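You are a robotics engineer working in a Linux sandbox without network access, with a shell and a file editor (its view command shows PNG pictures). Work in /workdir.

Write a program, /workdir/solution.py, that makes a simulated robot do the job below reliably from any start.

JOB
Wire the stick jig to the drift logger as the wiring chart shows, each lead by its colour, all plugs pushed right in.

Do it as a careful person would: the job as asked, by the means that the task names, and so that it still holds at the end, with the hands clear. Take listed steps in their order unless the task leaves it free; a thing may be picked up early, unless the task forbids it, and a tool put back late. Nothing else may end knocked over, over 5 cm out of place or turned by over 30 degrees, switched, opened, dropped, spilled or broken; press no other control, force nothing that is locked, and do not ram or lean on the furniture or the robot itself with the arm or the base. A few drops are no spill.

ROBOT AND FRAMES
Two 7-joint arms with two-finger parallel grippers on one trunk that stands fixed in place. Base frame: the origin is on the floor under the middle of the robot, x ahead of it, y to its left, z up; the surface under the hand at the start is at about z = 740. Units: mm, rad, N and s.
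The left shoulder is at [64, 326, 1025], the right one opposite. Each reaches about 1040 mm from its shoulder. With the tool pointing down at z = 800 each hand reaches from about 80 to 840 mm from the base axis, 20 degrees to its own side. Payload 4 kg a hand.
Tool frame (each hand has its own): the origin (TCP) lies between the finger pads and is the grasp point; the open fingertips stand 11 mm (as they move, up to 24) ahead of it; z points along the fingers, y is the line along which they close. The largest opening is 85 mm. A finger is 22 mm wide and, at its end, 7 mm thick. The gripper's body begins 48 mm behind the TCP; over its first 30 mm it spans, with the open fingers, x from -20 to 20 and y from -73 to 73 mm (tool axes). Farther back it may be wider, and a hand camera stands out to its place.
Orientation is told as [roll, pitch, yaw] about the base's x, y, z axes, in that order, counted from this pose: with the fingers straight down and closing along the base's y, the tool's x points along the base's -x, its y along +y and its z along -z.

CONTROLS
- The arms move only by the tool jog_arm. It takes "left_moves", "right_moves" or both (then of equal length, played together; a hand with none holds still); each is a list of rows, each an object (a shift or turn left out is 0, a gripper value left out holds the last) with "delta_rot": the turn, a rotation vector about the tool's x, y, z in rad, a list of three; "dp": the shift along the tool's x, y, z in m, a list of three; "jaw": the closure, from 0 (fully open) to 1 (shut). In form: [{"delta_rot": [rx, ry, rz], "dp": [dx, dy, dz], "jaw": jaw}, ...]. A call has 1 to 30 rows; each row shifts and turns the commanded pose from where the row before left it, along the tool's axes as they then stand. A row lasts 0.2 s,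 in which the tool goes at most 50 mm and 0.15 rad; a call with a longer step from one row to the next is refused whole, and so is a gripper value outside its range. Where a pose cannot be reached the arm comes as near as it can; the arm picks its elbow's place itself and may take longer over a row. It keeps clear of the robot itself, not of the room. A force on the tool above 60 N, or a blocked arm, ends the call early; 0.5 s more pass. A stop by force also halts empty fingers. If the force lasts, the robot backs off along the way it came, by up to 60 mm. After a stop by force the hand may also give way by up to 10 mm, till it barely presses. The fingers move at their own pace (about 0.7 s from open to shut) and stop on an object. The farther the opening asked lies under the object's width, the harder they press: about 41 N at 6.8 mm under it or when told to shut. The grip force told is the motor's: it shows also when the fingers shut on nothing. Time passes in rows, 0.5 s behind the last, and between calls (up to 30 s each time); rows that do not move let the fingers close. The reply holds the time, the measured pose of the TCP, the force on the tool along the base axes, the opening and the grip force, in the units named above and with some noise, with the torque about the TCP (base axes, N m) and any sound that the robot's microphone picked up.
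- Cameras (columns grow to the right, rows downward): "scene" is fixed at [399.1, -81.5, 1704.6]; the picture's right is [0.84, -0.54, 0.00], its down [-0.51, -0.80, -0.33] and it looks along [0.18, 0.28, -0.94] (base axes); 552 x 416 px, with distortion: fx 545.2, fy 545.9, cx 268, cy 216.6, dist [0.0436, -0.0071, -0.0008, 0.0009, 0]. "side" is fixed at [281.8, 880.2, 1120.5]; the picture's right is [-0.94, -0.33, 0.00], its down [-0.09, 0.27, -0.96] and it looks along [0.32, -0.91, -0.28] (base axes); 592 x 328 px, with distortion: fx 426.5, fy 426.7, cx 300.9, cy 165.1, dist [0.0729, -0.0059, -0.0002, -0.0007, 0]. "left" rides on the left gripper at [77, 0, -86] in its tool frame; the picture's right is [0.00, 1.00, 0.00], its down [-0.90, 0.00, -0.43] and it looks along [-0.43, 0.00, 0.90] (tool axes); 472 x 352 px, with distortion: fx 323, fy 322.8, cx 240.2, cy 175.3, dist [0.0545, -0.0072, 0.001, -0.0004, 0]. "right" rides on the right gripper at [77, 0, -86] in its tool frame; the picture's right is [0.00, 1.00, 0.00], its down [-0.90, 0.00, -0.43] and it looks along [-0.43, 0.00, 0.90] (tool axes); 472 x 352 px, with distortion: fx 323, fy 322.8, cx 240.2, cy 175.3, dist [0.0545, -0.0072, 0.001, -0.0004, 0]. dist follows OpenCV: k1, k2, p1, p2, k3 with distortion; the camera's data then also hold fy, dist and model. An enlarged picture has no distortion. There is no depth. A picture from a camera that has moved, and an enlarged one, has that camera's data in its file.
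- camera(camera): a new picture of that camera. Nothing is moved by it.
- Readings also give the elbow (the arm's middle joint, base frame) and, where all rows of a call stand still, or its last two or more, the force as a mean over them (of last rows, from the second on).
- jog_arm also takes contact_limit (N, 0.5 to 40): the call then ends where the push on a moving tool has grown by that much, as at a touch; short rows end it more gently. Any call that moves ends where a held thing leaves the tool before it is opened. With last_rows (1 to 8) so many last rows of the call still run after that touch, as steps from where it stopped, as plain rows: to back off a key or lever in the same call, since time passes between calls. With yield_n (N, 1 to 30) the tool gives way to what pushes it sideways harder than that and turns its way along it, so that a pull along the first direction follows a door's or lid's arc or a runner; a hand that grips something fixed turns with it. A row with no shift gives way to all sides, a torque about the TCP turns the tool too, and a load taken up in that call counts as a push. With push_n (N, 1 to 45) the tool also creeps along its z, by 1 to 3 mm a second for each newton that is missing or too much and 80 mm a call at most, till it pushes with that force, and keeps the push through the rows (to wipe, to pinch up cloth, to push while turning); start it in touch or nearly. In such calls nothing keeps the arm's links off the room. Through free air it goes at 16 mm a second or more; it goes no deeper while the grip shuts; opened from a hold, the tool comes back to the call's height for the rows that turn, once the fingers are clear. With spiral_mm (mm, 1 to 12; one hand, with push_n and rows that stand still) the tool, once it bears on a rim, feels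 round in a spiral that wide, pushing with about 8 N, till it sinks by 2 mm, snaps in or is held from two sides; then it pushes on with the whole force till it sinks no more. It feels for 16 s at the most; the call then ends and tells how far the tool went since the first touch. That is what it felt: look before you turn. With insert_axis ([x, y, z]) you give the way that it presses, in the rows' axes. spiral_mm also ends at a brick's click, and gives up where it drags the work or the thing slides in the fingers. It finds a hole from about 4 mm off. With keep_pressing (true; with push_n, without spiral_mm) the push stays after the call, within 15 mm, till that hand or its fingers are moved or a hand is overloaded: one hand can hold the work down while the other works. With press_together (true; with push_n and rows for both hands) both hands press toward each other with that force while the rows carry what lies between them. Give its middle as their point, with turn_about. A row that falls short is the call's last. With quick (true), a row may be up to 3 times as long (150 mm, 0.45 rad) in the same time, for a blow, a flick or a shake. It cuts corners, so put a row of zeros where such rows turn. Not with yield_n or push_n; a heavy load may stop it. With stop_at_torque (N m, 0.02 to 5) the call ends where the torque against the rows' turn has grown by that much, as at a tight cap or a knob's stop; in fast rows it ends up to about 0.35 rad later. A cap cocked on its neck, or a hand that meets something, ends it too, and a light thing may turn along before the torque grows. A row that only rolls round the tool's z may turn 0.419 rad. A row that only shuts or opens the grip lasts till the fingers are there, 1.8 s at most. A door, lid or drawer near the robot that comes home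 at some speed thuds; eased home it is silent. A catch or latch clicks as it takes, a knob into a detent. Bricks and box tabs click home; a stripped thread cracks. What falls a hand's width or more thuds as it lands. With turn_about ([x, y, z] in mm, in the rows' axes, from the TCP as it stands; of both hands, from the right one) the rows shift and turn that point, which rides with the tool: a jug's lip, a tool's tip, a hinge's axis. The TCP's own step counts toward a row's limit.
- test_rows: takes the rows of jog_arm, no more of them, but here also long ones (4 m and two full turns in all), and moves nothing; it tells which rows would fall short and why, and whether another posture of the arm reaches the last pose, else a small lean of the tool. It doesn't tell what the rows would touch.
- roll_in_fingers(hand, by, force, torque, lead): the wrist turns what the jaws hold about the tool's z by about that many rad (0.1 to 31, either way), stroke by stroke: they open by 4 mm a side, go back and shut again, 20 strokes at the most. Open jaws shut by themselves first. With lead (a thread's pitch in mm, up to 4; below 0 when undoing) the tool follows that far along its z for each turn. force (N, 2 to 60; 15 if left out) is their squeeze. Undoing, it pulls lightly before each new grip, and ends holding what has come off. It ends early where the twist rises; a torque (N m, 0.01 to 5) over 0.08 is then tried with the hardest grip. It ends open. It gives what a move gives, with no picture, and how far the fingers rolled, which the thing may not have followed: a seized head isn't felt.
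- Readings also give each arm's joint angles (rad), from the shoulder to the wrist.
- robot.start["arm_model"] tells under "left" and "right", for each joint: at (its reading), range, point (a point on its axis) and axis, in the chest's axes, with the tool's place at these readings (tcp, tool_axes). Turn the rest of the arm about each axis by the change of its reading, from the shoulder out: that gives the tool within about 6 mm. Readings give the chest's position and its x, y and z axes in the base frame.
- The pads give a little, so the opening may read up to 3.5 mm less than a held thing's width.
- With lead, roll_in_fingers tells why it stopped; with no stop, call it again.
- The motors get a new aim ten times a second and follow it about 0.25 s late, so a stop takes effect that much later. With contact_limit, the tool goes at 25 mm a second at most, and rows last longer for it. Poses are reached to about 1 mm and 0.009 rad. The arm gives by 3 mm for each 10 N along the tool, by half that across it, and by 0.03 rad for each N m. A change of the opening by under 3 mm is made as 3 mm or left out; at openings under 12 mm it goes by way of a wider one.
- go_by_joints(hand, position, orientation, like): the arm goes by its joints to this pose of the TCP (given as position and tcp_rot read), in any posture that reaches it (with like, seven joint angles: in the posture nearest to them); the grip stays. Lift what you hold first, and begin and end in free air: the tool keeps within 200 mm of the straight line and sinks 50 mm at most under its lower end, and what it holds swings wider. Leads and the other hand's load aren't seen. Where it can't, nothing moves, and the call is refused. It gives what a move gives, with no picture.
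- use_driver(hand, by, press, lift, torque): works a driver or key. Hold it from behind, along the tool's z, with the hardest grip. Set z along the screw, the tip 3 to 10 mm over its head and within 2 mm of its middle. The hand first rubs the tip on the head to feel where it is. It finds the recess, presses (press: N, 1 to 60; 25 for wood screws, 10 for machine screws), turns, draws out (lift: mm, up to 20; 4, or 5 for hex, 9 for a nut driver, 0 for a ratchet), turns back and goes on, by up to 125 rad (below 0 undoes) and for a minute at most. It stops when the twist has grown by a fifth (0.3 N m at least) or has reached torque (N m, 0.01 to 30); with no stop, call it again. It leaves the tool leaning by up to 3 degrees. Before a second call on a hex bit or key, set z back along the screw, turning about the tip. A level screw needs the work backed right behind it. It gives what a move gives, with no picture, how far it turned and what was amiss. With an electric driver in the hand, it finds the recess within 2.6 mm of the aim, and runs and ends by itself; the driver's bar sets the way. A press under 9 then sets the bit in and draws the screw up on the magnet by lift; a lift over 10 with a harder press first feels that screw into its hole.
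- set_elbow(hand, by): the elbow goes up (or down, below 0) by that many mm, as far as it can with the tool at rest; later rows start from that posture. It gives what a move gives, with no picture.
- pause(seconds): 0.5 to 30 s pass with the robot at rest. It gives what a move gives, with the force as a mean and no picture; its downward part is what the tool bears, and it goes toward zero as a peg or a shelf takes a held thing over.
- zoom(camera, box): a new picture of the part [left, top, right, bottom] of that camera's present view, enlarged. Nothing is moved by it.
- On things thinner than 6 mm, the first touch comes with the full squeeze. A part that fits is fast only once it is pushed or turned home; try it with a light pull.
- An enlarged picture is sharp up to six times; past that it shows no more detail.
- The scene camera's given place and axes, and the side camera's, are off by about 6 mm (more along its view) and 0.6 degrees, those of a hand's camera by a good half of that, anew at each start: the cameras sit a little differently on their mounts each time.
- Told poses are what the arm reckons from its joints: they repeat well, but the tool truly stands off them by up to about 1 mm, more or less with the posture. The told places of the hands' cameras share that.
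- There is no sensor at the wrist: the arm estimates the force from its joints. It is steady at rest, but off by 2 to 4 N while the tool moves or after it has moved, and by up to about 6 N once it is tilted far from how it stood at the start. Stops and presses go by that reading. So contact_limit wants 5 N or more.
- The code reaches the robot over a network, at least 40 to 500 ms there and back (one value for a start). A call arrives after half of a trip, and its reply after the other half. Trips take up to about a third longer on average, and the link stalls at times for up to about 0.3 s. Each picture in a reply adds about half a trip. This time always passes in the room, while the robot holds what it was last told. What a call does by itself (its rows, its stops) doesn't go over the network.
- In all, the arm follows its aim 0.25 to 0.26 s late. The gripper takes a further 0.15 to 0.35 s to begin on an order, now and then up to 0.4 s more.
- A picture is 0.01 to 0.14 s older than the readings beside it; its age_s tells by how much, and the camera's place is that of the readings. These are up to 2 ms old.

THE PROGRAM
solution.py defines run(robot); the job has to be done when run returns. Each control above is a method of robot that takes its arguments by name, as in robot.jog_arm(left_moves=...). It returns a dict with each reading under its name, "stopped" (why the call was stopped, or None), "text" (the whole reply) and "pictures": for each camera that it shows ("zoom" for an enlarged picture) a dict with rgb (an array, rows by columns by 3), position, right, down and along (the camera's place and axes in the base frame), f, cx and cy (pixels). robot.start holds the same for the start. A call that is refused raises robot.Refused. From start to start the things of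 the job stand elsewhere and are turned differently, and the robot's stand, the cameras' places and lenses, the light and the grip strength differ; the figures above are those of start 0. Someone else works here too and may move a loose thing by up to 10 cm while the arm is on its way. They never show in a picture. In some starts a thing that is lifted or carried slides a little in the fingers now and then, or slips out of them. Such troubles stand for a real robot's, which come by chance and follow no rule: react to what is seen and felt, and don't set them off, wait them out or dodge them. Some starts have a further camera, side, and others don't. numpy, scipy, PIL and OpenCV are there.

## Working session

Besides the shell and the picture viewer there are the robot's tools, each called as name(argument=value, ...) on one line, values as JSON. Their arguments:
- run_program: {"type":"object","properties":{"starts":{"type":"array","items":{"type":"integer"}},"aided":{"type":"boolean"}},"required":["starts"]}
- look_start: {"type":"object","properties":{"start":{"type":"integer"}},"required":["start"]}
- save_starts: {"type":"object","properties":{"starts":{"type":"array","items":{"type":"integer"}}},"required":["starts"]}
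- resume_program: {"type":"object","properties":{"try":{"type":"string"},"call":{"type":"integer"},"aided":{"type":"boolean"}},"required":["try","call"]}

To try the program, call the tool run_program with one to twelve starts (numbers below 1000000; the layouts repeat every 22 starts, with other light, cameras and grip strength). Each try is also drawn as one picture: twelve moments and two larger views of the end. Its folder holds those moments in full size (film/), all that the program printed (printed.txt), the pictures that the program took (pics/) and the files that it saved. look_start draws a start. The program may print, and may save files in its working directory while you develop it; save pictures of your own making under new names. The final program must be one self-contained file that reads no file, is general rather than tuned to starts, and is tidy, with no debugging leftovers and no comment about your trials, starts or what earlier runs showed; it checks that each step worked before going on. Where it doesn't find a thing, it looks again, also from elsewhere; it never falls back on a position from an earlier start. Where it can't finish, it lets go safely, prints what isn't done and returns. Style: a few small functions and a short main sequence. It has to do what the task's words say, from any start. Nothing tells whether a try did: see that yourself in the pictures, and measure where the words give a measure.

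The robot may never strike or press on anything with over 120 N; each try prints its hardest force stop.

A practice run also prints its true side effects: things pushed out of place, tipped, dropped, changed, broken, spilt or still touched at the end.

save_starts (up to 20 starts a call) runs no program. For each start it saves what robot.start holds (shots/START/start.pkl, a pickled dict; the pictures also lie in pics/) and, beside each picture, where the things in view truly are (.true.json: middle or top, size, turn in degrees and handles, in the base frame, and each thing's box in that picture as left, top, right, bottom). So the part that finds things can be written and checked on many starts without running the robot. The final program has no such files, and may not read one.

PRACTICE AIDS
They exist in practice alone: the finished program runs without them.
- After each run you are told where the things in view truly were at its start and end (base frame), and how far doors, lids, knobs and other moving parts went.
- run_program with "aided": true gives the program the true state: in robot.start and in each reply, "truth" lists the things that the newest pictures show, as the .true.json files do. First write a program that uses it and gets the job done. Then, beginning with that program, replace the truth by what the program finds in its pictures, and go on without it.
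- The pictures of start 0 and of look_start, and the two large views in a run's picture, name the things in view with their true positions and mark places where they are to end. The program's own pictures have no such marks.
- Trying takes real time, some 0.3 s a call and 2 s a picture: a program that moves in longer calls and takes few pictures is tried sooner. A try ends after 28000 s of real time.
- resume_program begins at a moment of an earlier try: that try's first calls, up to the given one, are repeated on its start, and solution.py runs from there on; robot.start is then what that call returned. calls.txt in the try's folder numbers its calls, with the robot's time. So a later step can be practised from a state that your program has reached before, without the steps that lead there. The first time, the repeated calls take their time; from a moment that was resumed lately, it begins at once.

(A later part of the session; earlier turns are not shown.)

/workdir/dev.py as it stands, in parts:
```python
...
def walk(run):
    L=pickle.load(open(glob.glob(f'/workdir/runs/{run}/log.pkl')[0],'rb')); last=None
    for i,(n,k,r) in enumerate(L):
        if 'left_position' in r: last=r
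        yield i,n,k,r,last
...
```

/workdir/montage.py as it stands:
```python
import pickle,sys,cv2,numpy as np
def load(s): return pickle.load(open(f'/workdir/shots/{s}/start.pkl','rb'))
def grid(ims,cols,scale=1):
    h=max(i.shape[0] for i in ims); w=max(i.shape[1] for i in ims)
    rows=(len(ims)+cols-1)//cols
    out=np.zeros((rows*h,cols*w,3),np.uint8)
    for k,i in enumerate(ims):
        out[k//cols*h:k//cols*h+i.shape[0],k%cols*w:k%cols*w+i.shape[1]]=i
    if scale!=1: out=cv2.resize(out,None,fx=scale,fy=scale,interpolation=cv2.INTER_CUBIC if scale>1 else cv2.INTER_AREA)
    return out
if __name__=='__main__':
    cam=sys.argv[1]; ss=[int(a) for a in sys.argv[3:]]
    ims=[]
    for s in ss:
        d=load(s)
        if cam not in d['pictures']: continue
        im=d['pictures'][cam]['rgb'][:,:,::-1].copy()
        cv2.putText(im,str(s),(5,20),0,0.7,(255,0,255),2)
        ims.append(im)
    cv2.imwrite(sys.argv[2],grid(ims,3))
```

```bash
cd /workdir && cat src/d_job.py
```

```text
# ---------------------------------------------------------------- the bench

Grasp = namedtuple("Grasp", "tool opening width")
FIRM_GRIP = frame(-21, pitch=np.radians(-3)) @ frame(z=FINGERTIP - 4.5) @ DOWN      # the tool in the plug's frame


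class Bench:
    """What is known of the boxes, and which sockets (box, number) have their plug."""

    def __init__(self, chart):
        self.chart, self.boxes, self.filled = chart, {}, set()

    def update(self, view, *names):
        """Looks for the boxes in a view; tells whether all were seen."""
        seen = {name: find_box(view, name) for name in names}
        self.boxes.update({name: pose for name, pose in seen.items() if pose is not None})
        return all(pose is not None for pose in seen.values())

    def socket(self, name, number):
        return self.boxes[name] @ frame(y=(1.5 - number) * SOCKET_PITCH)

    def clearance(self, points):
        """Least distance of the points from the boxes and the plugs in them."""
        solids = [(box @ frame(BOX_DEPTH / 2, z=BOX_TOP - BOX_HEIGHT / 2), (BOX_DEPTH / 2, BOX_WIDTH / 2, BOX_HEIGHT / 2))
                  for box in self.boxes.values()]
        solids += [(self.socket(*slot) @ frame(-22), (22, PLUG_RADIUS, PLUG_RADIUS)) for slot in self.filled]
        return min(np.linalg.norm(np.maximum(abs(local(pose, points)) - half, 0), axis=-1).min() for pose, half in solids)

    def is_plugged(self, view, plug):
        """Whether a plug seen in the view is one that sits in a socket."""
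        middle = view.pixels(place(plug, (-13, 0, 0)))
        return any(np.linalg.norm(view.pixels(place(self.socket(*slot), (-15, 0, 0))) - middle) < 18 for slot in self.filled)


def calibrate(hand):
    for ahead in (365, 320):
        hand.go(frame(ahead, 35 + 265 * hand.side, TABLE + 70, yaw=hand.side * np.pi / 2) @ DOWN, width=85)
        shift = camera_shift(hand.look(), hand.pose, hand.reading("opening"))
        if shift is not None:
            hand.camera_shift = shift
            break
    hand.park()


def study_chart(hand):
    for across in (80, 180, -20):
        chart = read_chart(hand.look_from(frame(560, across, TABLE + 280, pitch=-1.0) @ DOWN))
        if chart:
            return chart
    raise Setback("the wiring chart was not found")


def locate_boxes(hand, bench):
    missing = {"jig", "logger"}
    for ahead, across in itertools.product((540, 460), (70, 180, -40)):
        view = hand.look_from(frame(ahead, across, TABLE + 280, pitch=-0.3) @ DOWN)
        missing = {name for name in missing if not bench.update(view, name)}
        if not missing:
            return
    raise Setback(f"the {missing.pop()} was not found")


def loose_plugs(view, bench, colour):
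    return [plug for plug in find_plugs(view, colour) if not bench.is_plugged(view, plug)]


def search_plug(hand, other, bench, colour, name):
    """The plug of a lead that is to go into that box, seen from high up. The other hand makes room if need be."""
    middle = (bench.boxes["jig"][1, 3] + bench.boxes["logger"][1, 3]) / 2
    for ahead, outward in ((580, 150), (580, 280), (580, 20), (440, 150), (440, 280), (440, 20), (580, -110)):
        view = hand.look_from(frame(ahead, middle + hand.side * outward, TABLE + 240, pitch=0.1, yaw=hand.side * np.pi / 2) @ DOWN)
        bench.update(view, name)
        plugs = [plug for plug in loose_plugs(view, bench, colour) if name == "logger" or plug[1, 3] > middle - 60]
        plug = max(plugs, key=lambda seen: seen[1, 3] * hand.side, default=None)
        if plug is None or (plug[1, 3] - middle) * hand.side < 20:
            other.park()
        if plug is not None:
            return plug
    raise Setback(f"the {colour} plug was not found")


def inspect_plug(hand, bench, colour, plug):
    """Brings the camera close over the plug; gives its pose and that view."""
    for slant in (0, 0, -1.0, 0.8):
        turn = (hand.side * heading(plug) + np.pi / 2) % (2 * np.pi) - np.pi / 2
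        hand.go(frame(*place(plug, (-18, 0, 125)), yaw=np.clip(turn + slant, 0, 3.4) * hand.side) @ DOWN, width=40, within=15)
        view = hand.look()
        plugs = loose_plugs(view, bench, colour)
        if plugs:
            plug, before = min(plugs, key=lambda seen: gap(seen, plug)[0]), plug
            if gap(plug, before)[0] < 25:
                note('plug', colour, plug[:3, 3], np.degrees(heading(plug)))
                return plug, view
    raise Setback(f"the {colour} plug is no longer where it was seen")


# ---------------------------------------------------------------- taking a plug

def finger_outline(opening):
    """Points on the outside of the fingers and their links, in the tool's frame."""
    back = np.arange(-FINGERTIP, 100, 4)
    knots = (-24, -17, -13, 13, 18, 64, 82, 100)
    wide = np.interp(back, knots, (13, 13, 20, 22, 38, 63, 52, 38)) + (opening - 12) / 2
    deep = np.interp(back, knots, (11, 11, 11, 11, 14, 18, 20, 20))
    return np.concatenate([np.c_[x * deep, y * wide, -back] for x in (-1, 0, 1) for y in (-1, 1)])


def beside(pose, along, inner, outer):
    """Points on the table to both sides of a lying plug or cable."""
    across = np.arange(inner, outer + 0.1)
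    points = place(pose, lattice(np.arange(*along, 1.5), np.r_[across, -across], [0]))
    return points * (1, 1, 0) + (TABLE + CABLE_RADIUS) * UP


def lead_map(view, without=None):
    return np.max([view.colour(colour) for colour in LEADS if colour != without], 0)


def within_reach(hand, pose):
    return not -1.9 < hand.side * heading(pose) < -0.15


def firm_grasp(hand, view, bench, plug):
    """The grasp by which a plug can be pushed in, if there is room for it."""
    leads = lead_map(view)
    for opening in (24, 19):
        tool = plug @ FIRM_GRIP
        free = not (view.sample(leads, beside(plug, (-35, 1), 9.5, opening / 2 + 8)) > 0.5).any()
        if free and within_reach(hand, plug) and bench.clearance(place(tool, finger_outline(opening))) > 3:
            return Grasp(tool, opening, 2 * PLUG_RADIUS)
    return None


def makeshift_grasps(hand, view, bench, colour, plug):
    """Grasps that will do to move a plug out of a tight place, the better ones first."""
    leads, others, rated = lead_map(view), lead_map(view, colour), []
    bodies = [(plug @ frame(along), PLUG_RADIUS) for along in (-13, -20, -6)]
    cables = [(pose, CABLE_RADIUS) for pose in trace_cable(view, colour, plug)[1:]]
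    styles = [(body, lean, 0.0) for lean in (0, 8, -8, 14, -14, 20, -20) for body in bodies]
    styles += [(cable, 0, 0.0) for cable in cables] + [(body, 0, 4.0) for body in bodies]
    for (pose, radius), lean, lift in styles:
        pose = pose if within_reach(hand, pose) else pose @ frame(yaw=np.pi)
        opening, lean = 2 * radius + 9, np.radians(lean)
        reach = (radius - 0.4 - lift - (radius + 7) * abs(np.sin(lean))) / np.cos(lean)
        tool = pose @ frame(roll=lean) @ frame(z=FINGERTIP - reach) @ DOWN
        ground = beside(pose, (-12, 12.1), radius + 3.5, opening / 2 + 8)
        taken = view.thick(others, ground) if lift else view.sample(leads, ground) > 0.5
        if bench.clearance(place(tool, finger_outline(opening))) > 3:
            rated.append((taken.sum(), Grasp(tool, opening, 2 * radius)))
    return [grasp for _, grasp in sorted(rated, key=lambda entry: entry[0])]


def close_on(hand, grasp):
    """Comes down along the fingers and shuts them; checks by the opening what they hold."""
    hand.go(grasp.tool @ frame(z=-75), width=grasp.opening)
    hand.go(grasp.tool @ frame(z=-30), 15, within=2)
    hand.tare()
    hand.head_for(grasp.tool, 4, contact_limit=8)
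    note('down', local(grasp.tool, hand.pose[:3, 3]))
    if gap(hand.pose, grasp.tool)[0] > 3:
        raise Setback("something is in the way of the fingers")
    if not -3.5 < hand.open_to(0) - grasp.width < 1.5:
        raise Setback(f"the fingers shut to {hand.reading('opening')} mm")


def lift_out(hand, box):
    """Lifts what the hand has taken. A cable may lie pinched under the box's corner: it is drawn out slantwise."""
    corner, shift = box @ frame(y=hand.side * BOX_WIDTH / 2), 25 * UP
    x, y, _ = local(corner, hand.pose[:3, 3]) * (1, hand.side, 1)
    if y > 0 and -x < min(50, 0.55 * y):
        reach = np.hypot(x, y) + 30
        shift = shift + box[:3, :3] @ (-0.6 * reach - x, hand.side * (0.8 * reach - y), 0)
        note('draw', shift)
        hand.go(frame(z=15) @ hand.pose, 10)
    else:
        shift = -25 * hand.pose[:3, 2]
    hand.go(frame(*shift) @ hand.pose, 12)
    hand.go(frame(z=TABLE + 85 - hand.pose[2, 3]) @ hand.pose, 15)


def lay_down(hand, tool, opening):
    """Lets go of what the hand holds, just over the table."""
    hand.rise(85)
    hand.go(frame(z=60) @ tool, 20)
    hand.go(frame(z=20) @ tool, 15)
    hand.head_for(frame(z=2) @ tool, 4, contact_limit=8)
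    hand.open_to(opening)
    hand.head_for(hand.pose @ frame(z=-70), 20)


def free_spot(hand, view, bench, colour, plug):
    """A pose near the plug's with room round it, rather toward the lead's middle than away from it."""
    others, best, least = lead_map(view, colour), None, np.inf
    outward = hand.side * np.pi / 2
    turn = outward + np.clip((heading(plug) - outward + np.pi) % (2 * np.pi) - np.pi, -0.4, 0.4)
    for x, y in lattice(np.arange(-150, 61, 4), np.arange(-40, 41, 10)):
        spot = frame(*(plug[:3, 3] + (x, y, 0)), yaw=turn)
        crowd = np.nan_to_num(view.sample(others, beside(spot, (-45, 10), 0, 25)), nan=0.1).mean()
        tight = max(0, 12 - bench.clearance(place(spot @ FIRM_GRIP, finger_outline(24))))
        behind = max(0, *(local(box, spot[:3, 3])[0] + 50 for box in bench.boxes.values()))
        cost = 2500 * crowd + 20 * tight + 3 * behind + np.hypot(x, y) + max(0, y * hand.side)
        if cost < least:
            best, least = spot, cost
    return best


def move_clear(hand, view, bench, name, colour, plug, attempt):
    """Moves a plug to where it can be taken firmly."""
    grasps = makeshift_grasps(hand, view, bench, colour, plug)
    if not grasps:
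        raise Setback(f"there is no room to take the {colour} plug")
    grasp, spot = grasps[attempt % len(grasps)], free_spot(hand, view, bench, colour, plug)
    note('relocate', colour, (spot[:2, 3] - plug[:2, 3]).round(), local(plug, grasp.tool[:3, 3]).round())
    close_on(hand, grasp)
    lift_out(hand, bench.boxes[name])
    lay_down(hand, spot @ np.linalg.inv(plug) @ grasp.tool, grasp.opening)


def take_plug(hand, colour, plug, grasp):
    """Takes the plug firmly; gives the tool's pose in the plug's frame."""
    for _ in range(2):
        close_on(hand, grasp)
        x, y, z = local(hand.pose, plug[:3, 3])
        held = hand.pose @ np.linalg.inv(FIRM_GRIP)
        held = held @ frame(z=TABLE + PLUG_RADIUS - held[2, 3])
        ahead = plug_front(hand.look_between_fingers(), colour, held)
        note('ahead', ahead, hand.reading("opening"))
        if ahead is None:
            break
        if -2 < ahead < 3:
            return np.linalg.inv(held @ frame(ahead)) @ hand.pose
        hand.open_to(grasp.opening)
        grasp = grasp._replace(tool=held @ frame(ahead) @ FIRM_GRIP)
    raise Setback(f"the {colour} plug does not sit right in the fingers")


# ---------------------------------------------------------------- plugging in

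def pressing_pose(hand, box, across, lean=0.73):
    """The shut fingers' edge on the front of the box's top, the hand leaning well out of the other's way."""
    slant = frame(yaw=np.radians(-55) * hand.side) @ frame(pitch=-lean) @ frame(yaw=-hand.side * np.pi / 2)
    return box @ frame(20, across, BOX_TOP) @ slant @ DOWN @ frame(0, 7 * hand.side, -FINGERTIP)


def pressing_way(hand):
    """Down and a little toward the shoulder: the arm gives that way, so the box is pressed and not shoved."""
    toward = (np.array([64, 328 * hand.side, 0]) - hand.pose[:3, 3]) * (1, 1, 0)
    way = 0.33 * toward / np.linalg.norm(toward) - UP
    return way / np.linalg.norm(way)


def stand_by(hand, bench, name):
    goal = frame(-100, 0, 140) @ pressing_pose(hand, bench.boxes[name], 280 * hand.side, 0.35)
    if gap(hand.pose, goal)[0] > 30:
        hand.go(goal, width=0, within=20)


def hold_down(hand, bench, name, number):
    """Presses on the box about in line with the socket."""
    stand_by(hand, bench, name)
    hand.go(frame(15, 0, 100) @ pressing_pose(hand, bench.boxes[name], 60 * hand.side))
    if not bench.update(hand.look(), name):
        raise Setback(f"the {name} is no longer where it was seen")
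    pose = pressing_pose(hand, bench.socket(name, number), hand.side * SOCKET_PITCH / 2)
    hand.go(frame(z=60) @ pose)
    hand.go(frame(z=4) @ pose, 15)
    hand.tare()
    stopped = hand.jog([{}] * 6, push_n=HOLD_FORCE, keep_pressing=True, insert_axis=(pressing_way(hand) @ pose[:3, :3]).tolist())
    note('hold', hand.reading("force") - hand.idle_force, hand.pose[:3, 3] - pose[:3, 3])
    if stopped or abs(hand.pose[2, 3] - pose[2, 3]) > 6:
        raise Setback(f"the {name} could not be held down")


def let_box_go(hand, bench, name):
    if hand.pose[2, 3] < TABLE + BOX_HEIGHT + 30:
        hand.nudge(-60 * pressing_way(hand), 8)
    hand.rise(BOX_HEIGHT + 90)
    stand_by(hand, bench, name)


def leaning(hand, socket, depth, grip, lean=0.73):
    """The tool's pose with the held plug's front that deep before the socket, leaning away from the other hand."""
    return socket @ frame(depth, roll=-lean * hand.side) @ grip


def pin_depth(hand, socket, grip):
    return PIN + local(socket, (hand.pose @ np.linalg.inv(grip))[:3, 3])[0]


def enter(hand, socket, colour, grip):
    """Lines the pin up with the socket's ring and leads it in; gives the socket's pose as seen."""
    hand.go(leaning(hand, socket, -PIN - 8, grip), 10, within=1.5)
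    view = hand.look_between_fingers()
    slid = plug_front(view, colour, hand.pose @ np.linalg.inv(grip))
    note('slid', slid)
    if slid is None or abs(slid) > 3:
        raise Setback(f"the {colour} plug slid in the fingers")
    seen = find_socket(view, socket)
    socket = socket if seen is None else seen @ frame(2)
    hand.go(leaning(hand, socket, -PIN - 5, grip), 4, within=0.8)
    hand.tare()
    note('before', local(socket, (hand.pose @ np.linalg.inv(grip))[:3, 3]))
    hand.nudge(13 * socket[:3, 0], 1.5, contact_limit=9)
    note('depth', pin_depth(hand, socket, grip), hand.reading('force') - hand.idle_force)
    if pin_depth(hand, socket, grip) < 3.5:
        hand.jog([{}] * 3, push_n=10, spiral_mm=4, insert_axis=(socket[:3, 0] @ hand.pose[:3, :3]).tolist())
        note('spiral', pin_depth(hand, socket, grip), local(socket, (hand.pose @ np.linalg.inv(grip))[:3, 3]), hand.reply['text'][-300:])
    if pin_depth(hand, socket, grip) < 3.5:
        raise Setback(f"the {colour} plug missed its socket")
    return socket


def push_home(hand, socket, grip):
    """Pushes the plug in till it snaps home, and lets go of it. A plug that binds is gripped anew."""
    for extra in (0, 3, 8):
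        hand.bear((PUSH_FORCE + extra) * socket[:3, 0], until="snap")
        hand.bear(np.zeros(3))
        note('home', hand.heard, local(socket, (hand.pose @ np.linalg.inv(grip))[:3, 3]))
        if "snap" in hand.heard:
            break
        if pin_depth(hand, socket, grip) < 3.5:
            raise Setback("the plug is not in its socket")
        hand.open_to(17)
        hand.open_to(0)
    hand.open_to(22)
    hand.head_for(hand.pose @ frame(z=-70), 15)
    return "snap" in hand.heard


def plug_gaps(hand, bench, name, numbers):
    """Seen from above, how far each of these sockets' plugs stands off the box; None where there is none."""
    view, gaps = hand.look_from(bench.boxes[name] @ frame(-12, -5 * hand.side, 140, yaw=hand.side * np.pi / 2) @ DOWN), []
    bench.update(view, name)
    for number in numbers:
        socket = bench.socket(name, number)
        plug, quality = fit_plug(view, view.colour(bench.chart[name][number]), np.array([*socket[:2, 3], heading(socket)]),
                                 socket[2, 3], (5.0, 3.0, 1.5, 0.8))
        x, y, _ = local(socket, plug[:3, 3])
        note('gap', name, number, -x, y, quality, np.degrees(gap(plug, socket)[1]))
        gaps.append(-x if quality > 0.5 and abs(y) < 5 and -x < PIN else None)
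    return gaps


def plug_in(worker, holder, bench, name, number, plug, view, grasp):
    """Brings a loose plug into its socket; tells whether it was heard to snap home."""
    colour = bench.chart[name][number]
    grip = take_plug(worker, colour, plug, grasp)
    try:
        lift_out(worker, bench.boxes[name])
        worker.go(frame(z=35) @ leaning(worker, bench.socket(name, number), -70, grip, 0.3), 20)
        hold_down(holder, bench, name, number)
        worker.go(frame(z=10) @ leaning(worker, bench.socket(name, number), -35, grip), 15)
        snapped = push_home(worker, enter(worker, bench.socket(name, number), colour, grip), grip)
    except Setback as e:
        note('trouble', e)
        if worker.pose[2, 3] < TABLE + 60:
            worker.nudge(-30 * bench.boxes[name][:3, 0])
        let_box_go(holder, bench, name)
        if worker.reading("opening") > 6:
            lay_down(worker, free_spot(worker, view, bench, colour, plug) @ grip, grasp.opening)
        raise
    let_box_go(holder, bench, name)
    return snapped


def push_again(worker, holder, bench, name, number, short):
    """Takes hold of a plug that sits short in its socket and pushes it right in."""
    try:
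        worker.go(frame(-40, 0, 90) @ leaning(worker, bench.socket(name, number), -short, FIRM_GRIP, 0.3), width=20)
        hold_down(holder, bench, name, number)
        socket = bench.socket(name, number)
        tool = leaning(worker, socket, -short, FIRM_GRIP)
        close_on(worker, Grasp(tool, 20, 2 * PLUG_RADIUS))
        return push_home(worker, socket, FIRM_GRIP)
    finally:
        let_box_go(holder, bench, name)


def connect(worker, holder, bench, name, number):
    """Works on one socket till its plug is right in."""
    colour, short = bench.chart[name][number], None
    for attempt in range(7):
        try:
            if short is not None:
                snapped = push_again(worker, holder, bench, name, number, short)
            else:
                plug, view = inspect_plug(worker, bench, colour, search_plug(worker, holder, bench, colour, name))
                grasp = firm_grasp(worker, view, bench, plug)
                if grasp is None:
                    move_clear(worker, view, bench, name, colour, plug, attempt)
                    continue
                snapped = plug_in(worker, holder, bench, name, number, plug, view, grasp)
            short, = plug_gaps(worker, bench, name, [number])
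        except Setback as setback:
            note('SETBACK', setback)
            worker.open_to(max(22, worker.reading("opening")))
            worker.rise(170)
            continue
        if short is not None and short < (4.5 if snapped else 2):
            bench.filled.add((name, number))
            return
    raise Setback(f"the {colour} plug is not right in the {name}")


def run(robot):
    left, right = Hand(robot, "left"), Hand(robot, "right")
    try:
        for hand in (right, left):
            hand.park()
            calibrate(hand)
        bench = Bench(study_chart(left))
        locate_boxes(left, bench)
        left.park()
        for name, worker, holder in (("jig", left, right), ("logger", right, left)):
            for number in range(4)[::-worker.side]:
                connect(worker, holder, bench, name, number)
            holder.park()
            worker.park()
        print("All four leads are wired as the chart shows.")
    except Setback as setback:
        print(f"Not done: {setback}.")
    for hand in (left, right):
        hand.park()
```

```bash
cd /workdir; ls; ls -d tries/* 2>/dev/null | tail -30; cat dev.py cache.py lg.py pv.py pk.py tr.py
```

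```text
base.py
cache
cache.py
cam.py
dev.py
handmodel.py
ins.py
lg.py
main_explore.py
mg.py
mk.sh
montage.py
pics
pk.py
pv.py
runs
shots
solution.py
src
st.py
start0
t1.py
t10.py
t11.py
t12.py
t13.py
t14.py
t15.py
t16.py
t17.py
t2.py
t3.py
t4.py
t5.py
t6.py
t7.py
t8.py
t9.py
tmp
tr.py
truth.py
x1.py
import pickle,glob,numpy as np,cv2
np.set_printoptions(precision=2,suppress=True,linewidth=170)
exec(''.join(open(f).read() for f in sorted(glob.glob('/workdir/src/[a-y]_*.py'))),globals())
def note(*a): print("   ",*["%.2f"%x if isinstance(x,(float,np.floating)) else x for x in a]) if VERB else 0
VERB=0
from montage import grid,load
def toolof(r,h): return frame(*r[h+'_position'],*r[h+'_tcp_rot'])@DOWN
def walk(run):
    L=pickle.load(open(glob.glob(f'/workdir/runs/{run}/log.pkl')[0],'rb')); last=None
    for i,(n,k,r) in enumerate(L):
        if 'left_position' in r: last=r
        yield i,n,k,r,last
def draw(v,pts,im=None,c=(255,0,255),sc=1):
    im=cv2.resize((v.rgb[:,:,::-1]*255).astype(np.uint8),None,fx=sc,fy=sc) if im is None else im
    for q in v.pixels(np.reshape(pts,(-1,3))).T:
        if abs(q).max()<5000: cv2.circle(im,(int((q[1]+.5)*sc),int((q[0]+.5)*sc)),1,c,-1)
    return im
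def cached(pat='*'):
    for f in sorted(glob.glob(f'/workdir/cache/{pat}.pkl')):
        for e in pickle.load(open(f,'rb')): yield (f.split('/')[-1][:-4],)+e
# caches calibrated pictures with truth: cache/RUN.pkl = [(call,kind,hand,picture,shift,truth,tool,opening)]
from dev import *
import sys,os,re
os.makedirs('cache',exist_ok=True)
for d in sorted(glob.glob('runs/01[6-9]_*')+glob.glob('runs/0[2-9]*_*')):
    run=d[5:]
    if os.path.exists(f'cache/{run}.pkl') or not os.path.exists(d+'/log.pkl'): continue
    S=[np.array(m.split(),float) for m in re.findall(r'shift \[(.*?)\]',open(d+'/notes.txt').read())]
    if len(S)<2: continue
    sh={'right':S[0],'left':S[-1]}; out=[]
    for i,n,k,r,last in walk(run):
        if n in('camera','zoom'):
            h=k['camera']; out.append((i+1,n,h,list(r['pictures'].values())[0],sh[h],r.get('truth',[]),toolof(last,h),last[h+'_opening']))
    pickle.dump(out,open(f'cache/{run}.pkl','wb'))
from dev import *
import sys
a,b=int(sys.argv[2]),int(sys.argv[3])
for i,n,k,r,last in walk(sys.argv[1]):
    if a<=i+1<=b:
        h='left' if 'left_moves' in k else 'right'
        if n=='jog_arm': print(i+1,h,list(k.values()),r[h+'_position'],r[h+'_tcp_rot'],r[h+'_force'],r[h+'_opening'],r[h+'_joint angles'] if len(sys.argv)>4 else '',r['t'],r['stopped'] or '',[l for l in r['text'].split('\n') if not l.startswith(('left_','right_','chest','t:'))])
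        else: print(i+1,n,k)
from dev import *
import sys
a,b=int(sys.argv[2]),int(sys.argv[3]); ims=[]
for i,n,k,r,last in walk(sys.argv[1]):
    if n in('camera','zoom') and a<=i+1<=b:
        im=list(r['pictures'].values())[0]['rgb'][:,:,::-1].copy(); cv2.putText(im,str(i+1)+k['camera'][0],(3,16),0,.6,(255,0,255),2); ims.append(im)
        if len(sys.argv)>4: print(i+1,[(t['name'][:5],t['centre'],t['yaw'],t['tilt']) for t in r.get('truth',[]) if t['name'] in('stick jig','drift logger') or t['name']==sys.argv[4]+' plug'])
cv2.imwrite('tmp/a.png',grid(ims[:16],4,0.8))
from dev import *
import sys
# pk.py RUN:call,call ...  montage of chosen pictures
ims=[]
for a in sys.argv[1:]:
    run,c=a.split(':'); c=set(map(int,c.split(',')))
    for i,n,k,r,last in walk(run):
        if i+1 in c:
            im=list(r['pictures'].values())[0]['rgb'][:,:,::-1].copy(); cv2.putText(im,run[4:].replace('start','s')+':'+str(i+1)+k['camera'][0],(3,16),0,.6,(255,0,255),2); ims.append(im)
cv2.imwrite('tmp/a.png',grid(ims,3 if len(ims)<10 else 4,1 if len(ims)<10 else .8))
from dev import *
import sys
# box and plug truth over time
prev={}
for i,n,k,r,last in walk(sys.argv[1]):
    for t in r.get('truth',[]):
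        if t['name'] in('stick jig','drift logger'):
            v=np.r_[t['centre'],(t['yaw']+90+90)%180-90]
            if t['name'] not in prev or abs(v-prev[t['name']]).max()>1.5: print(i+1,t['name'],v); prev[t['name']]=v
```

```bash
cd /workdir && python3 lg.py 017_start48 95 135 | cut -c1-230; cat runs/017_start48/notes.txt | tail -40; python3 pv.py 017_start48 95 150
```

```text
95 left [4] [670.4, 163.6, 871.3] [0.007, 0.002, 1.66] [0.5, 0.5, 1.2] 40.0  144.3  ["left joints allow a turn about the tool's z of: [2.269, -4.538]"]
96 camera {'camera': 'left'}
97 left [3] [635.3, 173.0, 837.1] [-0.358, 0.001, 1.674] [1.3, -0.9, 0.1] 21.2  146.2  ["left joints allow a turn about the tool's z of: [2.793, -5.061]"]
98 left [3] [651.3, 174.1, 795.3] [-0.346, -0.003, 1.674] [-0.8, -0.6, 0.6] 21.2  147.5  ["left joints allow a turn about the tool's z of: [2.793, -5.061]"]
99 left [8, 8] [660.2, 177.1, 767.7] [-0.347, -0.003, 1.674] [-0.1, -1.7, 1.1] 21.2  150.6  ["left joints allow a turn about the tool's z of: [2.793, -5.061]"]
100 left [1] [660.5, 176.0, 768.0] [-0.347, -0.002, 1.674] [-0.9, -1.4, 1.6] 11.5  151.9  ["left joints allow a turn about the tool's z of: [2.793, -5.061]"]
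101 left [3] [651.4, 175.1, 790.4] [-0.346, -0.003, 1.674] [0.5, -1.0, 0.0] 11.5  153.2  ["left joints allow a turn about the tool's z of: [2.793, -5.061]"]
102 left [3] [651.0, 173.2, 824.5] [-0.344, 0.004, 1.665] [0.6, -4.7, -4.2] 11.3  154.4  ["left joints allow a turn about the tool's z of: [2.793, -5.061]"]
103 left [2] [620.4, 177.2, 828.2] [-0.354, -0.002, 1.676] [1.1, -0.1, 0.7] 0.0  155.5 stopped in row 2 (left hand): the held thing left the tool; the commanded pose is now the measured one ["left joints allow a turn about the too
104 left [1] [620.5, 177.3, 828.2] [-0.353, -0.002, 1.677] [-0.1, 0.2, -0.2] 22.1  156.8  ["left joints allow a turn about the tool's z of: [2.793, -5.061]"]
105 left [4] [619.6, 176.7, 910.3] [-0.353, -0.002, 1.677] [-0.5, -0.8, -1.1] 22.1  158.3  ["left joints allow a turn about the tool's z of: [2.793, -5.061]"]
106 left [3] [580.3, 185.9, 979.7] [0.0, 0.101, 1.573] [1.0, 0.3, -1.0] 84.9  160.1  ["left joints allow a turn about the tool's z of: [2.443, -4.887]"]
107 camera {'camera': 'left'}
108 left [4] [682.9, 170.0, 870.8] [-0.002, -0.005, 1.459] [0.5, -1.7, -1.1] 39.6  162.6  ["left joints allow a turn about the tool's z of: [2.094, -4.712]"]
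109 camera {'camera': 'left'}
110 left [1] [682.9, 169.9, 871.1] [-0.002, -0.005, 1.461] [0.3, -1.6, -1.3] 39.6  163.8  ["left joints allow a turn about the tool's z of: [2.094, -4.712]"]
111 left [2] [683.1, 169.2, 909.8] [-0.002, -0.003, 1.459] [1.7, 0.4, -0.2] 39.6  164.9  ["left joints allow a turn about the tool's z of: [2.094, -4.712]"]
112 left [4] [580.6, 187.1, 980.1] [0.003, 0.103, 1.562] [0.6, -1.0, -0.2] 85.1  167.2  ["left joints allow a turn about the tool's z of: [2.443, -4.887]"]
113 camera {'camera': 'left'}
114 left [4] [683.4, 169.8, 870.5] [0.0, 0.0, 1.461] [0.0, 0.9, -1.5] 40.5  169.6  ["left joints allow a turn about the tool's z of: [2.094, -4.712]"]
115 camera {'camera': 'left'}
116 left [1] [683.3, 169.8, 870.7] [-0.002, 0.0, 1.461] [0.2, 0.9, -1.5] 40.5  170.8  ["left joints allow a turn about the tool's z of: [2.094, -4.712]"]
117 left [2] [682.9, 169.5, 910.4] [-0.002, 0.002, 1.461] [-0.3, -0.6, 0.0] 40.5  171.9  ["left joints allow a turn about the tool's z of: [2.094, -4.712]"]
118 left [4] [579.6, 186.4, 979.4] [-0.007, 0.096, 1.573] [1.2, 0.5, -1.6] 85.1  173.4  ["left joints allow a turn about the tool's z of: [2.443, -4.887]"]
119 camera {'camera': 'left'}
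120 left [4] [682.2, 168.7, 870.6] [0.009, 0.002, 1.459] [0.3, -1.2, -0.9] 40.5  176.1  ["left joints allow a turn about the tool's z of: [2.094, -4.712]"]
121 camera {'camera': 'left'}
122 left [1] [682.2, 168.6, 870.7] [0.009, 0.002, 1.459] [0.4, -1.1, -0.8] 40.5  177.3  ["left joints allow a turn about the tool's z of: [2.094, -4.712]"]
123 left [2] [682.2, 168.0, 910.2] [0.009, 0.002, 1.457] [0.9, -0.9, 0.2] 40.5  178.4  ["left joints allow a turn about the tool's z of: [1.92, -4.538]"]
124 left [4] [578.9, 186.7, 979.6] [-0.005, 0.098, 1.576] [1.0, -0.1, 0.8] 85.1  179.8  ["left joints allow a turn about the tool's z of: [2.443, -4.887]"]
125 camera {'camera': 'left'}
126 left [4] [682.8, 168.2, 870.7] [0.003, -0.004, 1.454] [0.6, -0.8, 0.8] 40.5  181.8  ["left joints allow a turn about the tool's z of: [2.094, -4.712]"]
127 camera {'camera': 'left'}
128 left [1] [683.4, 169.0, 870.8] [0.0, -0.003, 1.454] [0.3, 0.7, -0.6] 40.5  183.1  ["left joints allow a turn about the tool's z of: [2.094, -4.712]"]
129 left [2] [683.3, 169.0, 910.0] [0.0, -0.002, 1.454] [0.4, -0.4, -0.1] 40.5  184.1  ["left joints allow a turn about the tool's z of: [1.92, -4.712]"]
130 left [4] [579.6, 185.9, 980.7] [-0.002, 0.103, 1.573] [1.0, 0.4, 0.0] 85.1  185.7  ["left joints allow a turn about the tool's z of: [2.443, -4.887]"]
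131 camera {'camera': 'left'}
132 left [4] [682.6, 169.6, 869.8] [0.003, 0.002, 1.452] [0.9, 0.1, 0.0] 40.0  188.2  ["left joints allow a turn about the tool's z of: [2.094, -4.712]"]
133 camera {'camera': 'left'}
134 left [1] [682.6, 169.6, 869.9] [0.003, 0.002, 1.452] [1.1, -0.2, -0.1] 40.0  189.4  ["left joints allow a turn about the tool's z of: [2.094, -4.712]"]
135 left [2] [682.7, 169.7, 909.5] [0.003, 0.002, 1.452] [0.5, -0.1, -0.8] 40.0  190.4  ["left joints allow a turn about the tool's z of: [1.92, -4.712]"]
 69 jig 0.83 [699.4 121.   -0.5]
 72 hold [-0.3  0.2 27. ] [-2.  -2.6 -2.6]
 75 slid 0.10
 75 ring 0.62 [ 0.6 -3.   0. ]
 76 short left 1.39 0.01
 77 short left 0.85 0.01
 78 short left 0.90 0.01
 78 before [-16.8   0.9   0.3]
 79 depth 5.80 [-6.   1.1  1.1]
 81 bear left 2 [10.3 -0.2  0.3] [679.4 115.7 788. ]
 85 bear left 4 [-0.7  1.  -2.6] [679.1 115.5 787.6]
 85 home snap [ 0.2  0.1 -0.2]
 92 jig 1.00 [700.2 118.5   0.2]
 92 gap jig 2 1.14 0.73 0.74 2.43
 94 jig 0.53 [700.7 118.8   0.1]
 96 plug blue [668.2 182.3 746. ] 95.83
 96 relocate blue [-42.   0.] [-6.  8. 21.]
 99 down [-1.7  0.5 -0.5]
103 stopped left stopped in row 2 (left hand): the held thing left the tool; the commanded pose is now the measured one
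103 SETBACK the left hand was stopped: stopped in row 2 (left hand): the held thing left the tool; the commanded pose is now the measured one
107 jig 0.52 [700.7 119.1  -0. ]
109 plug blue [684.4 187.6 746. ] 84.88
109 SETBACK there is no room to take the blue plug
113 jig 0.52 [700.6 118.6   0.2]
115 plug blue [684.6 187.4 746. ] 84.53
115 SETBACK there is no room to take the blue plug
119 jig 0.53 [700.2 119.2  -0.3]
121 plug blue [684.4 187.3 746. ] 84.86
121 SETBACK there is no room to take the blue plug
125 jig 0.53 [700.4 118.8   0. ]
127 plug blue [684.8 187.4 746. ] 84.47
127 SETBACK there is no room to take the blue plug
131 jig 0.52 [700.5 119.1   0.2]
133 plug blue [684.5 187.5 746. ] 84.94
133 SETBACK there is no room to take the blue plug
137 jig 0.52 [700.4 119.    0. ]
139 plug blue [684.4 187.5 746. ] 84.82
139 SETBACK there is no room to take the blue plug
143 park left [-0.6  0.2 -0.5  1.8  0.1  1.2  1.6]
145 park right [-0.3  0.2 -0.5  1.8  0.1  1.2  1.3]
```

View /workdir/tmp/a.png

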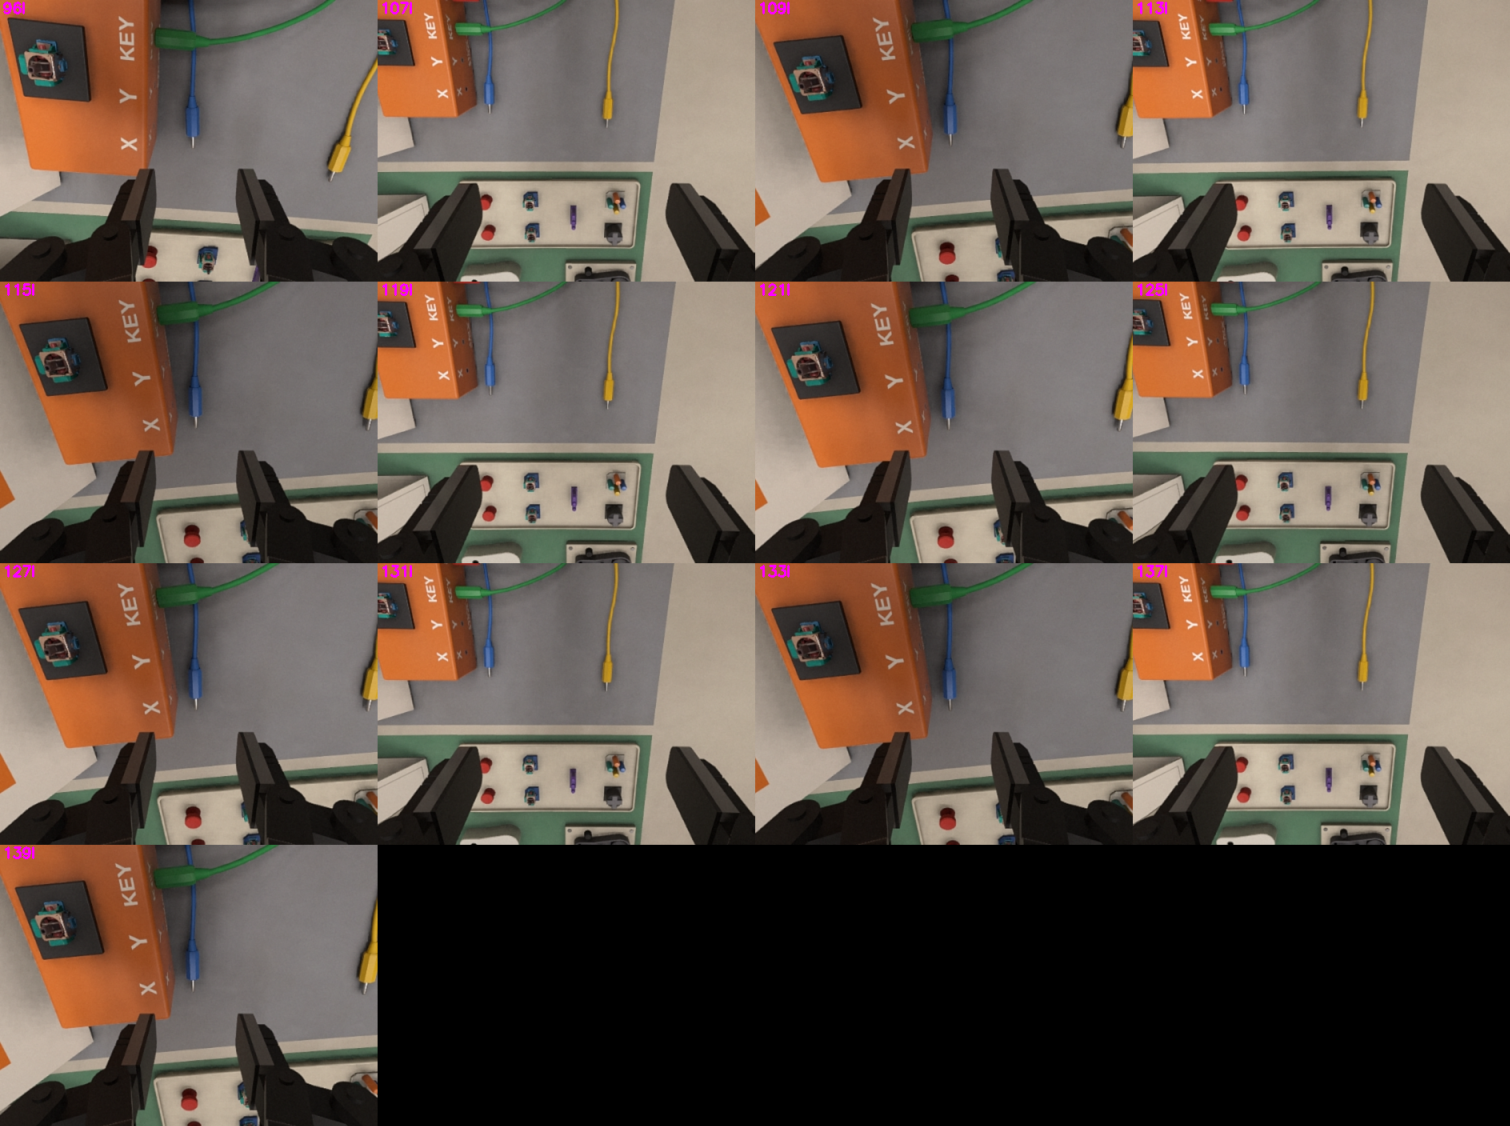

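```bash
cd /workdir && tail -22 runs/017_start59/notes.txt | cut -c1-150; grep -n "SETBACK" runs/017_start59/notes.txt | head -3; cat t17.py | head -40; python3 - <<'E'
from dev import *
print([(i+1,k['camera']) for i,n,k,r,last in walk('017_start59') if n=='camera'][-50:])
E
```

```text
198 SETBACK the blue plug was not found
201 logger 0.35 [699.2  51.8   0.1]
205 logger 0.64 [699.6  52.1   0. ]
213 logger 0.35 [644.1 199.    7. ]
213 SETBACK the blue plug was not found
216 logger 0.37 [699.2  52.2  -0.2]
220 logger 0.63 [699.6  52.    0.1]
228 logger 0.09 [680.1 108.6  35.5]
228 SETBACK the blue plug was not found
231 logger 0.37 [699.1  52.1  -0.1]
235 logger 0.64 [699.5  51.8   0.2]
243 logger 0.22 [648.2 186.7  20.3]
243 SETBACK the blue plug was not found
246 logger 0.35 [699.6  51.8   0.2]
250 logger 0.66 [700.1  51.8   0.3]
258 logger 0.35 [643.5 199.7   6. ]
258 SETBACK the blue plug was not found
261 logger 0.35 [699.3  52.2   0. ]
265 logger 0.65 [699.5  52.1   0.3]
273 logger 0.22 [646.2 181.8  25.7]
273 SETBACK the blue plug was not found
276 park right [-0.3  0.2 -0.5  1.8  0.1  1.2  1.4]
81:183 SETBACK the blue plug was not found
85:198 SETBACK the blue plug was not found
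89:213 SETBACK the blue plug was not found
from dev import *
import collections
D=collections.defaultdict(list)
for run,i,n,h,p,sh,T,tool,op in cached():
    if n!='zoom' or not T: continue
    held=tool@np.linalg.inv(FIRM_GRIP)
    P=min([t for t in T if t['name'].endswith('plug')],key=lambda t:np.linalg.norm(t['centre']-place(held,(-10,0,0))))
    c=P['name'].split()[0]; off=local(held,P['centre'])[0]+10
    if abs(off)>5: continue
    v=View(p,sh); pts=place(held,lattice(off+np.arange(-6,-2),np.arange(-3,3.1),[3]))
    H,S,V=[v.sample(a,pts) for a in((v.hue+60)%360-60,v.saturation,v.value)]
    where='table' if tool[2,3]<775 else h
    a=plug_front(v,c,held)
    D[c,where].append([np.median(H),np.median(S),np.median(V),np.nan if a is None else a-off,np.nan if a is None else a])
for k in sorted(D):
    A=np.array(D[k]); print(k,len(A),'min',np.nanmin(A,0),'med',np.nanmedian(A,0),'max',np.nanmax(A,0))
[(165, 'left'), (171, 'right'), (173, 'right'), (175, 'right'), (177, 'right'), (179, 'right'), (181, 'right'), (183, 'right'), (186, 'right'), (188, 'right'), (190, 'right'), (192, 'right'), (194, 'right'), (196, 'right'), (198, 'right'), (201, 'right'), (203, 'right'), (205, 'right'), (207, 'right'), (209, 'right'), (211, 'right'), (213, 'right'), (216, 'right'), (218, 'right'), (220, 'right'), (222, 'right'), (224, 'right'), (226, 'right'), (228, 'right'), (231, 'right'), (233, 'right'), (235, 'right'), (237, 'right'), (239, 'right'), (241, 'right'), (243, 'right'), (246, 'right'), (248, 'right'), (250, 'right'), (252, 'right'), (254, 'right'), (256, 'right'), (258, 'right'), (261, 'right'), (263, 'right'), (265, 'right'), (267, 'right'), (269, 'right'), (271, 'right'), (273, 'right')]
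```

```bash
cd /workdir && python3 pk.py 017_start59:171,173,175,177,179,181
```

```text
(no output)
```

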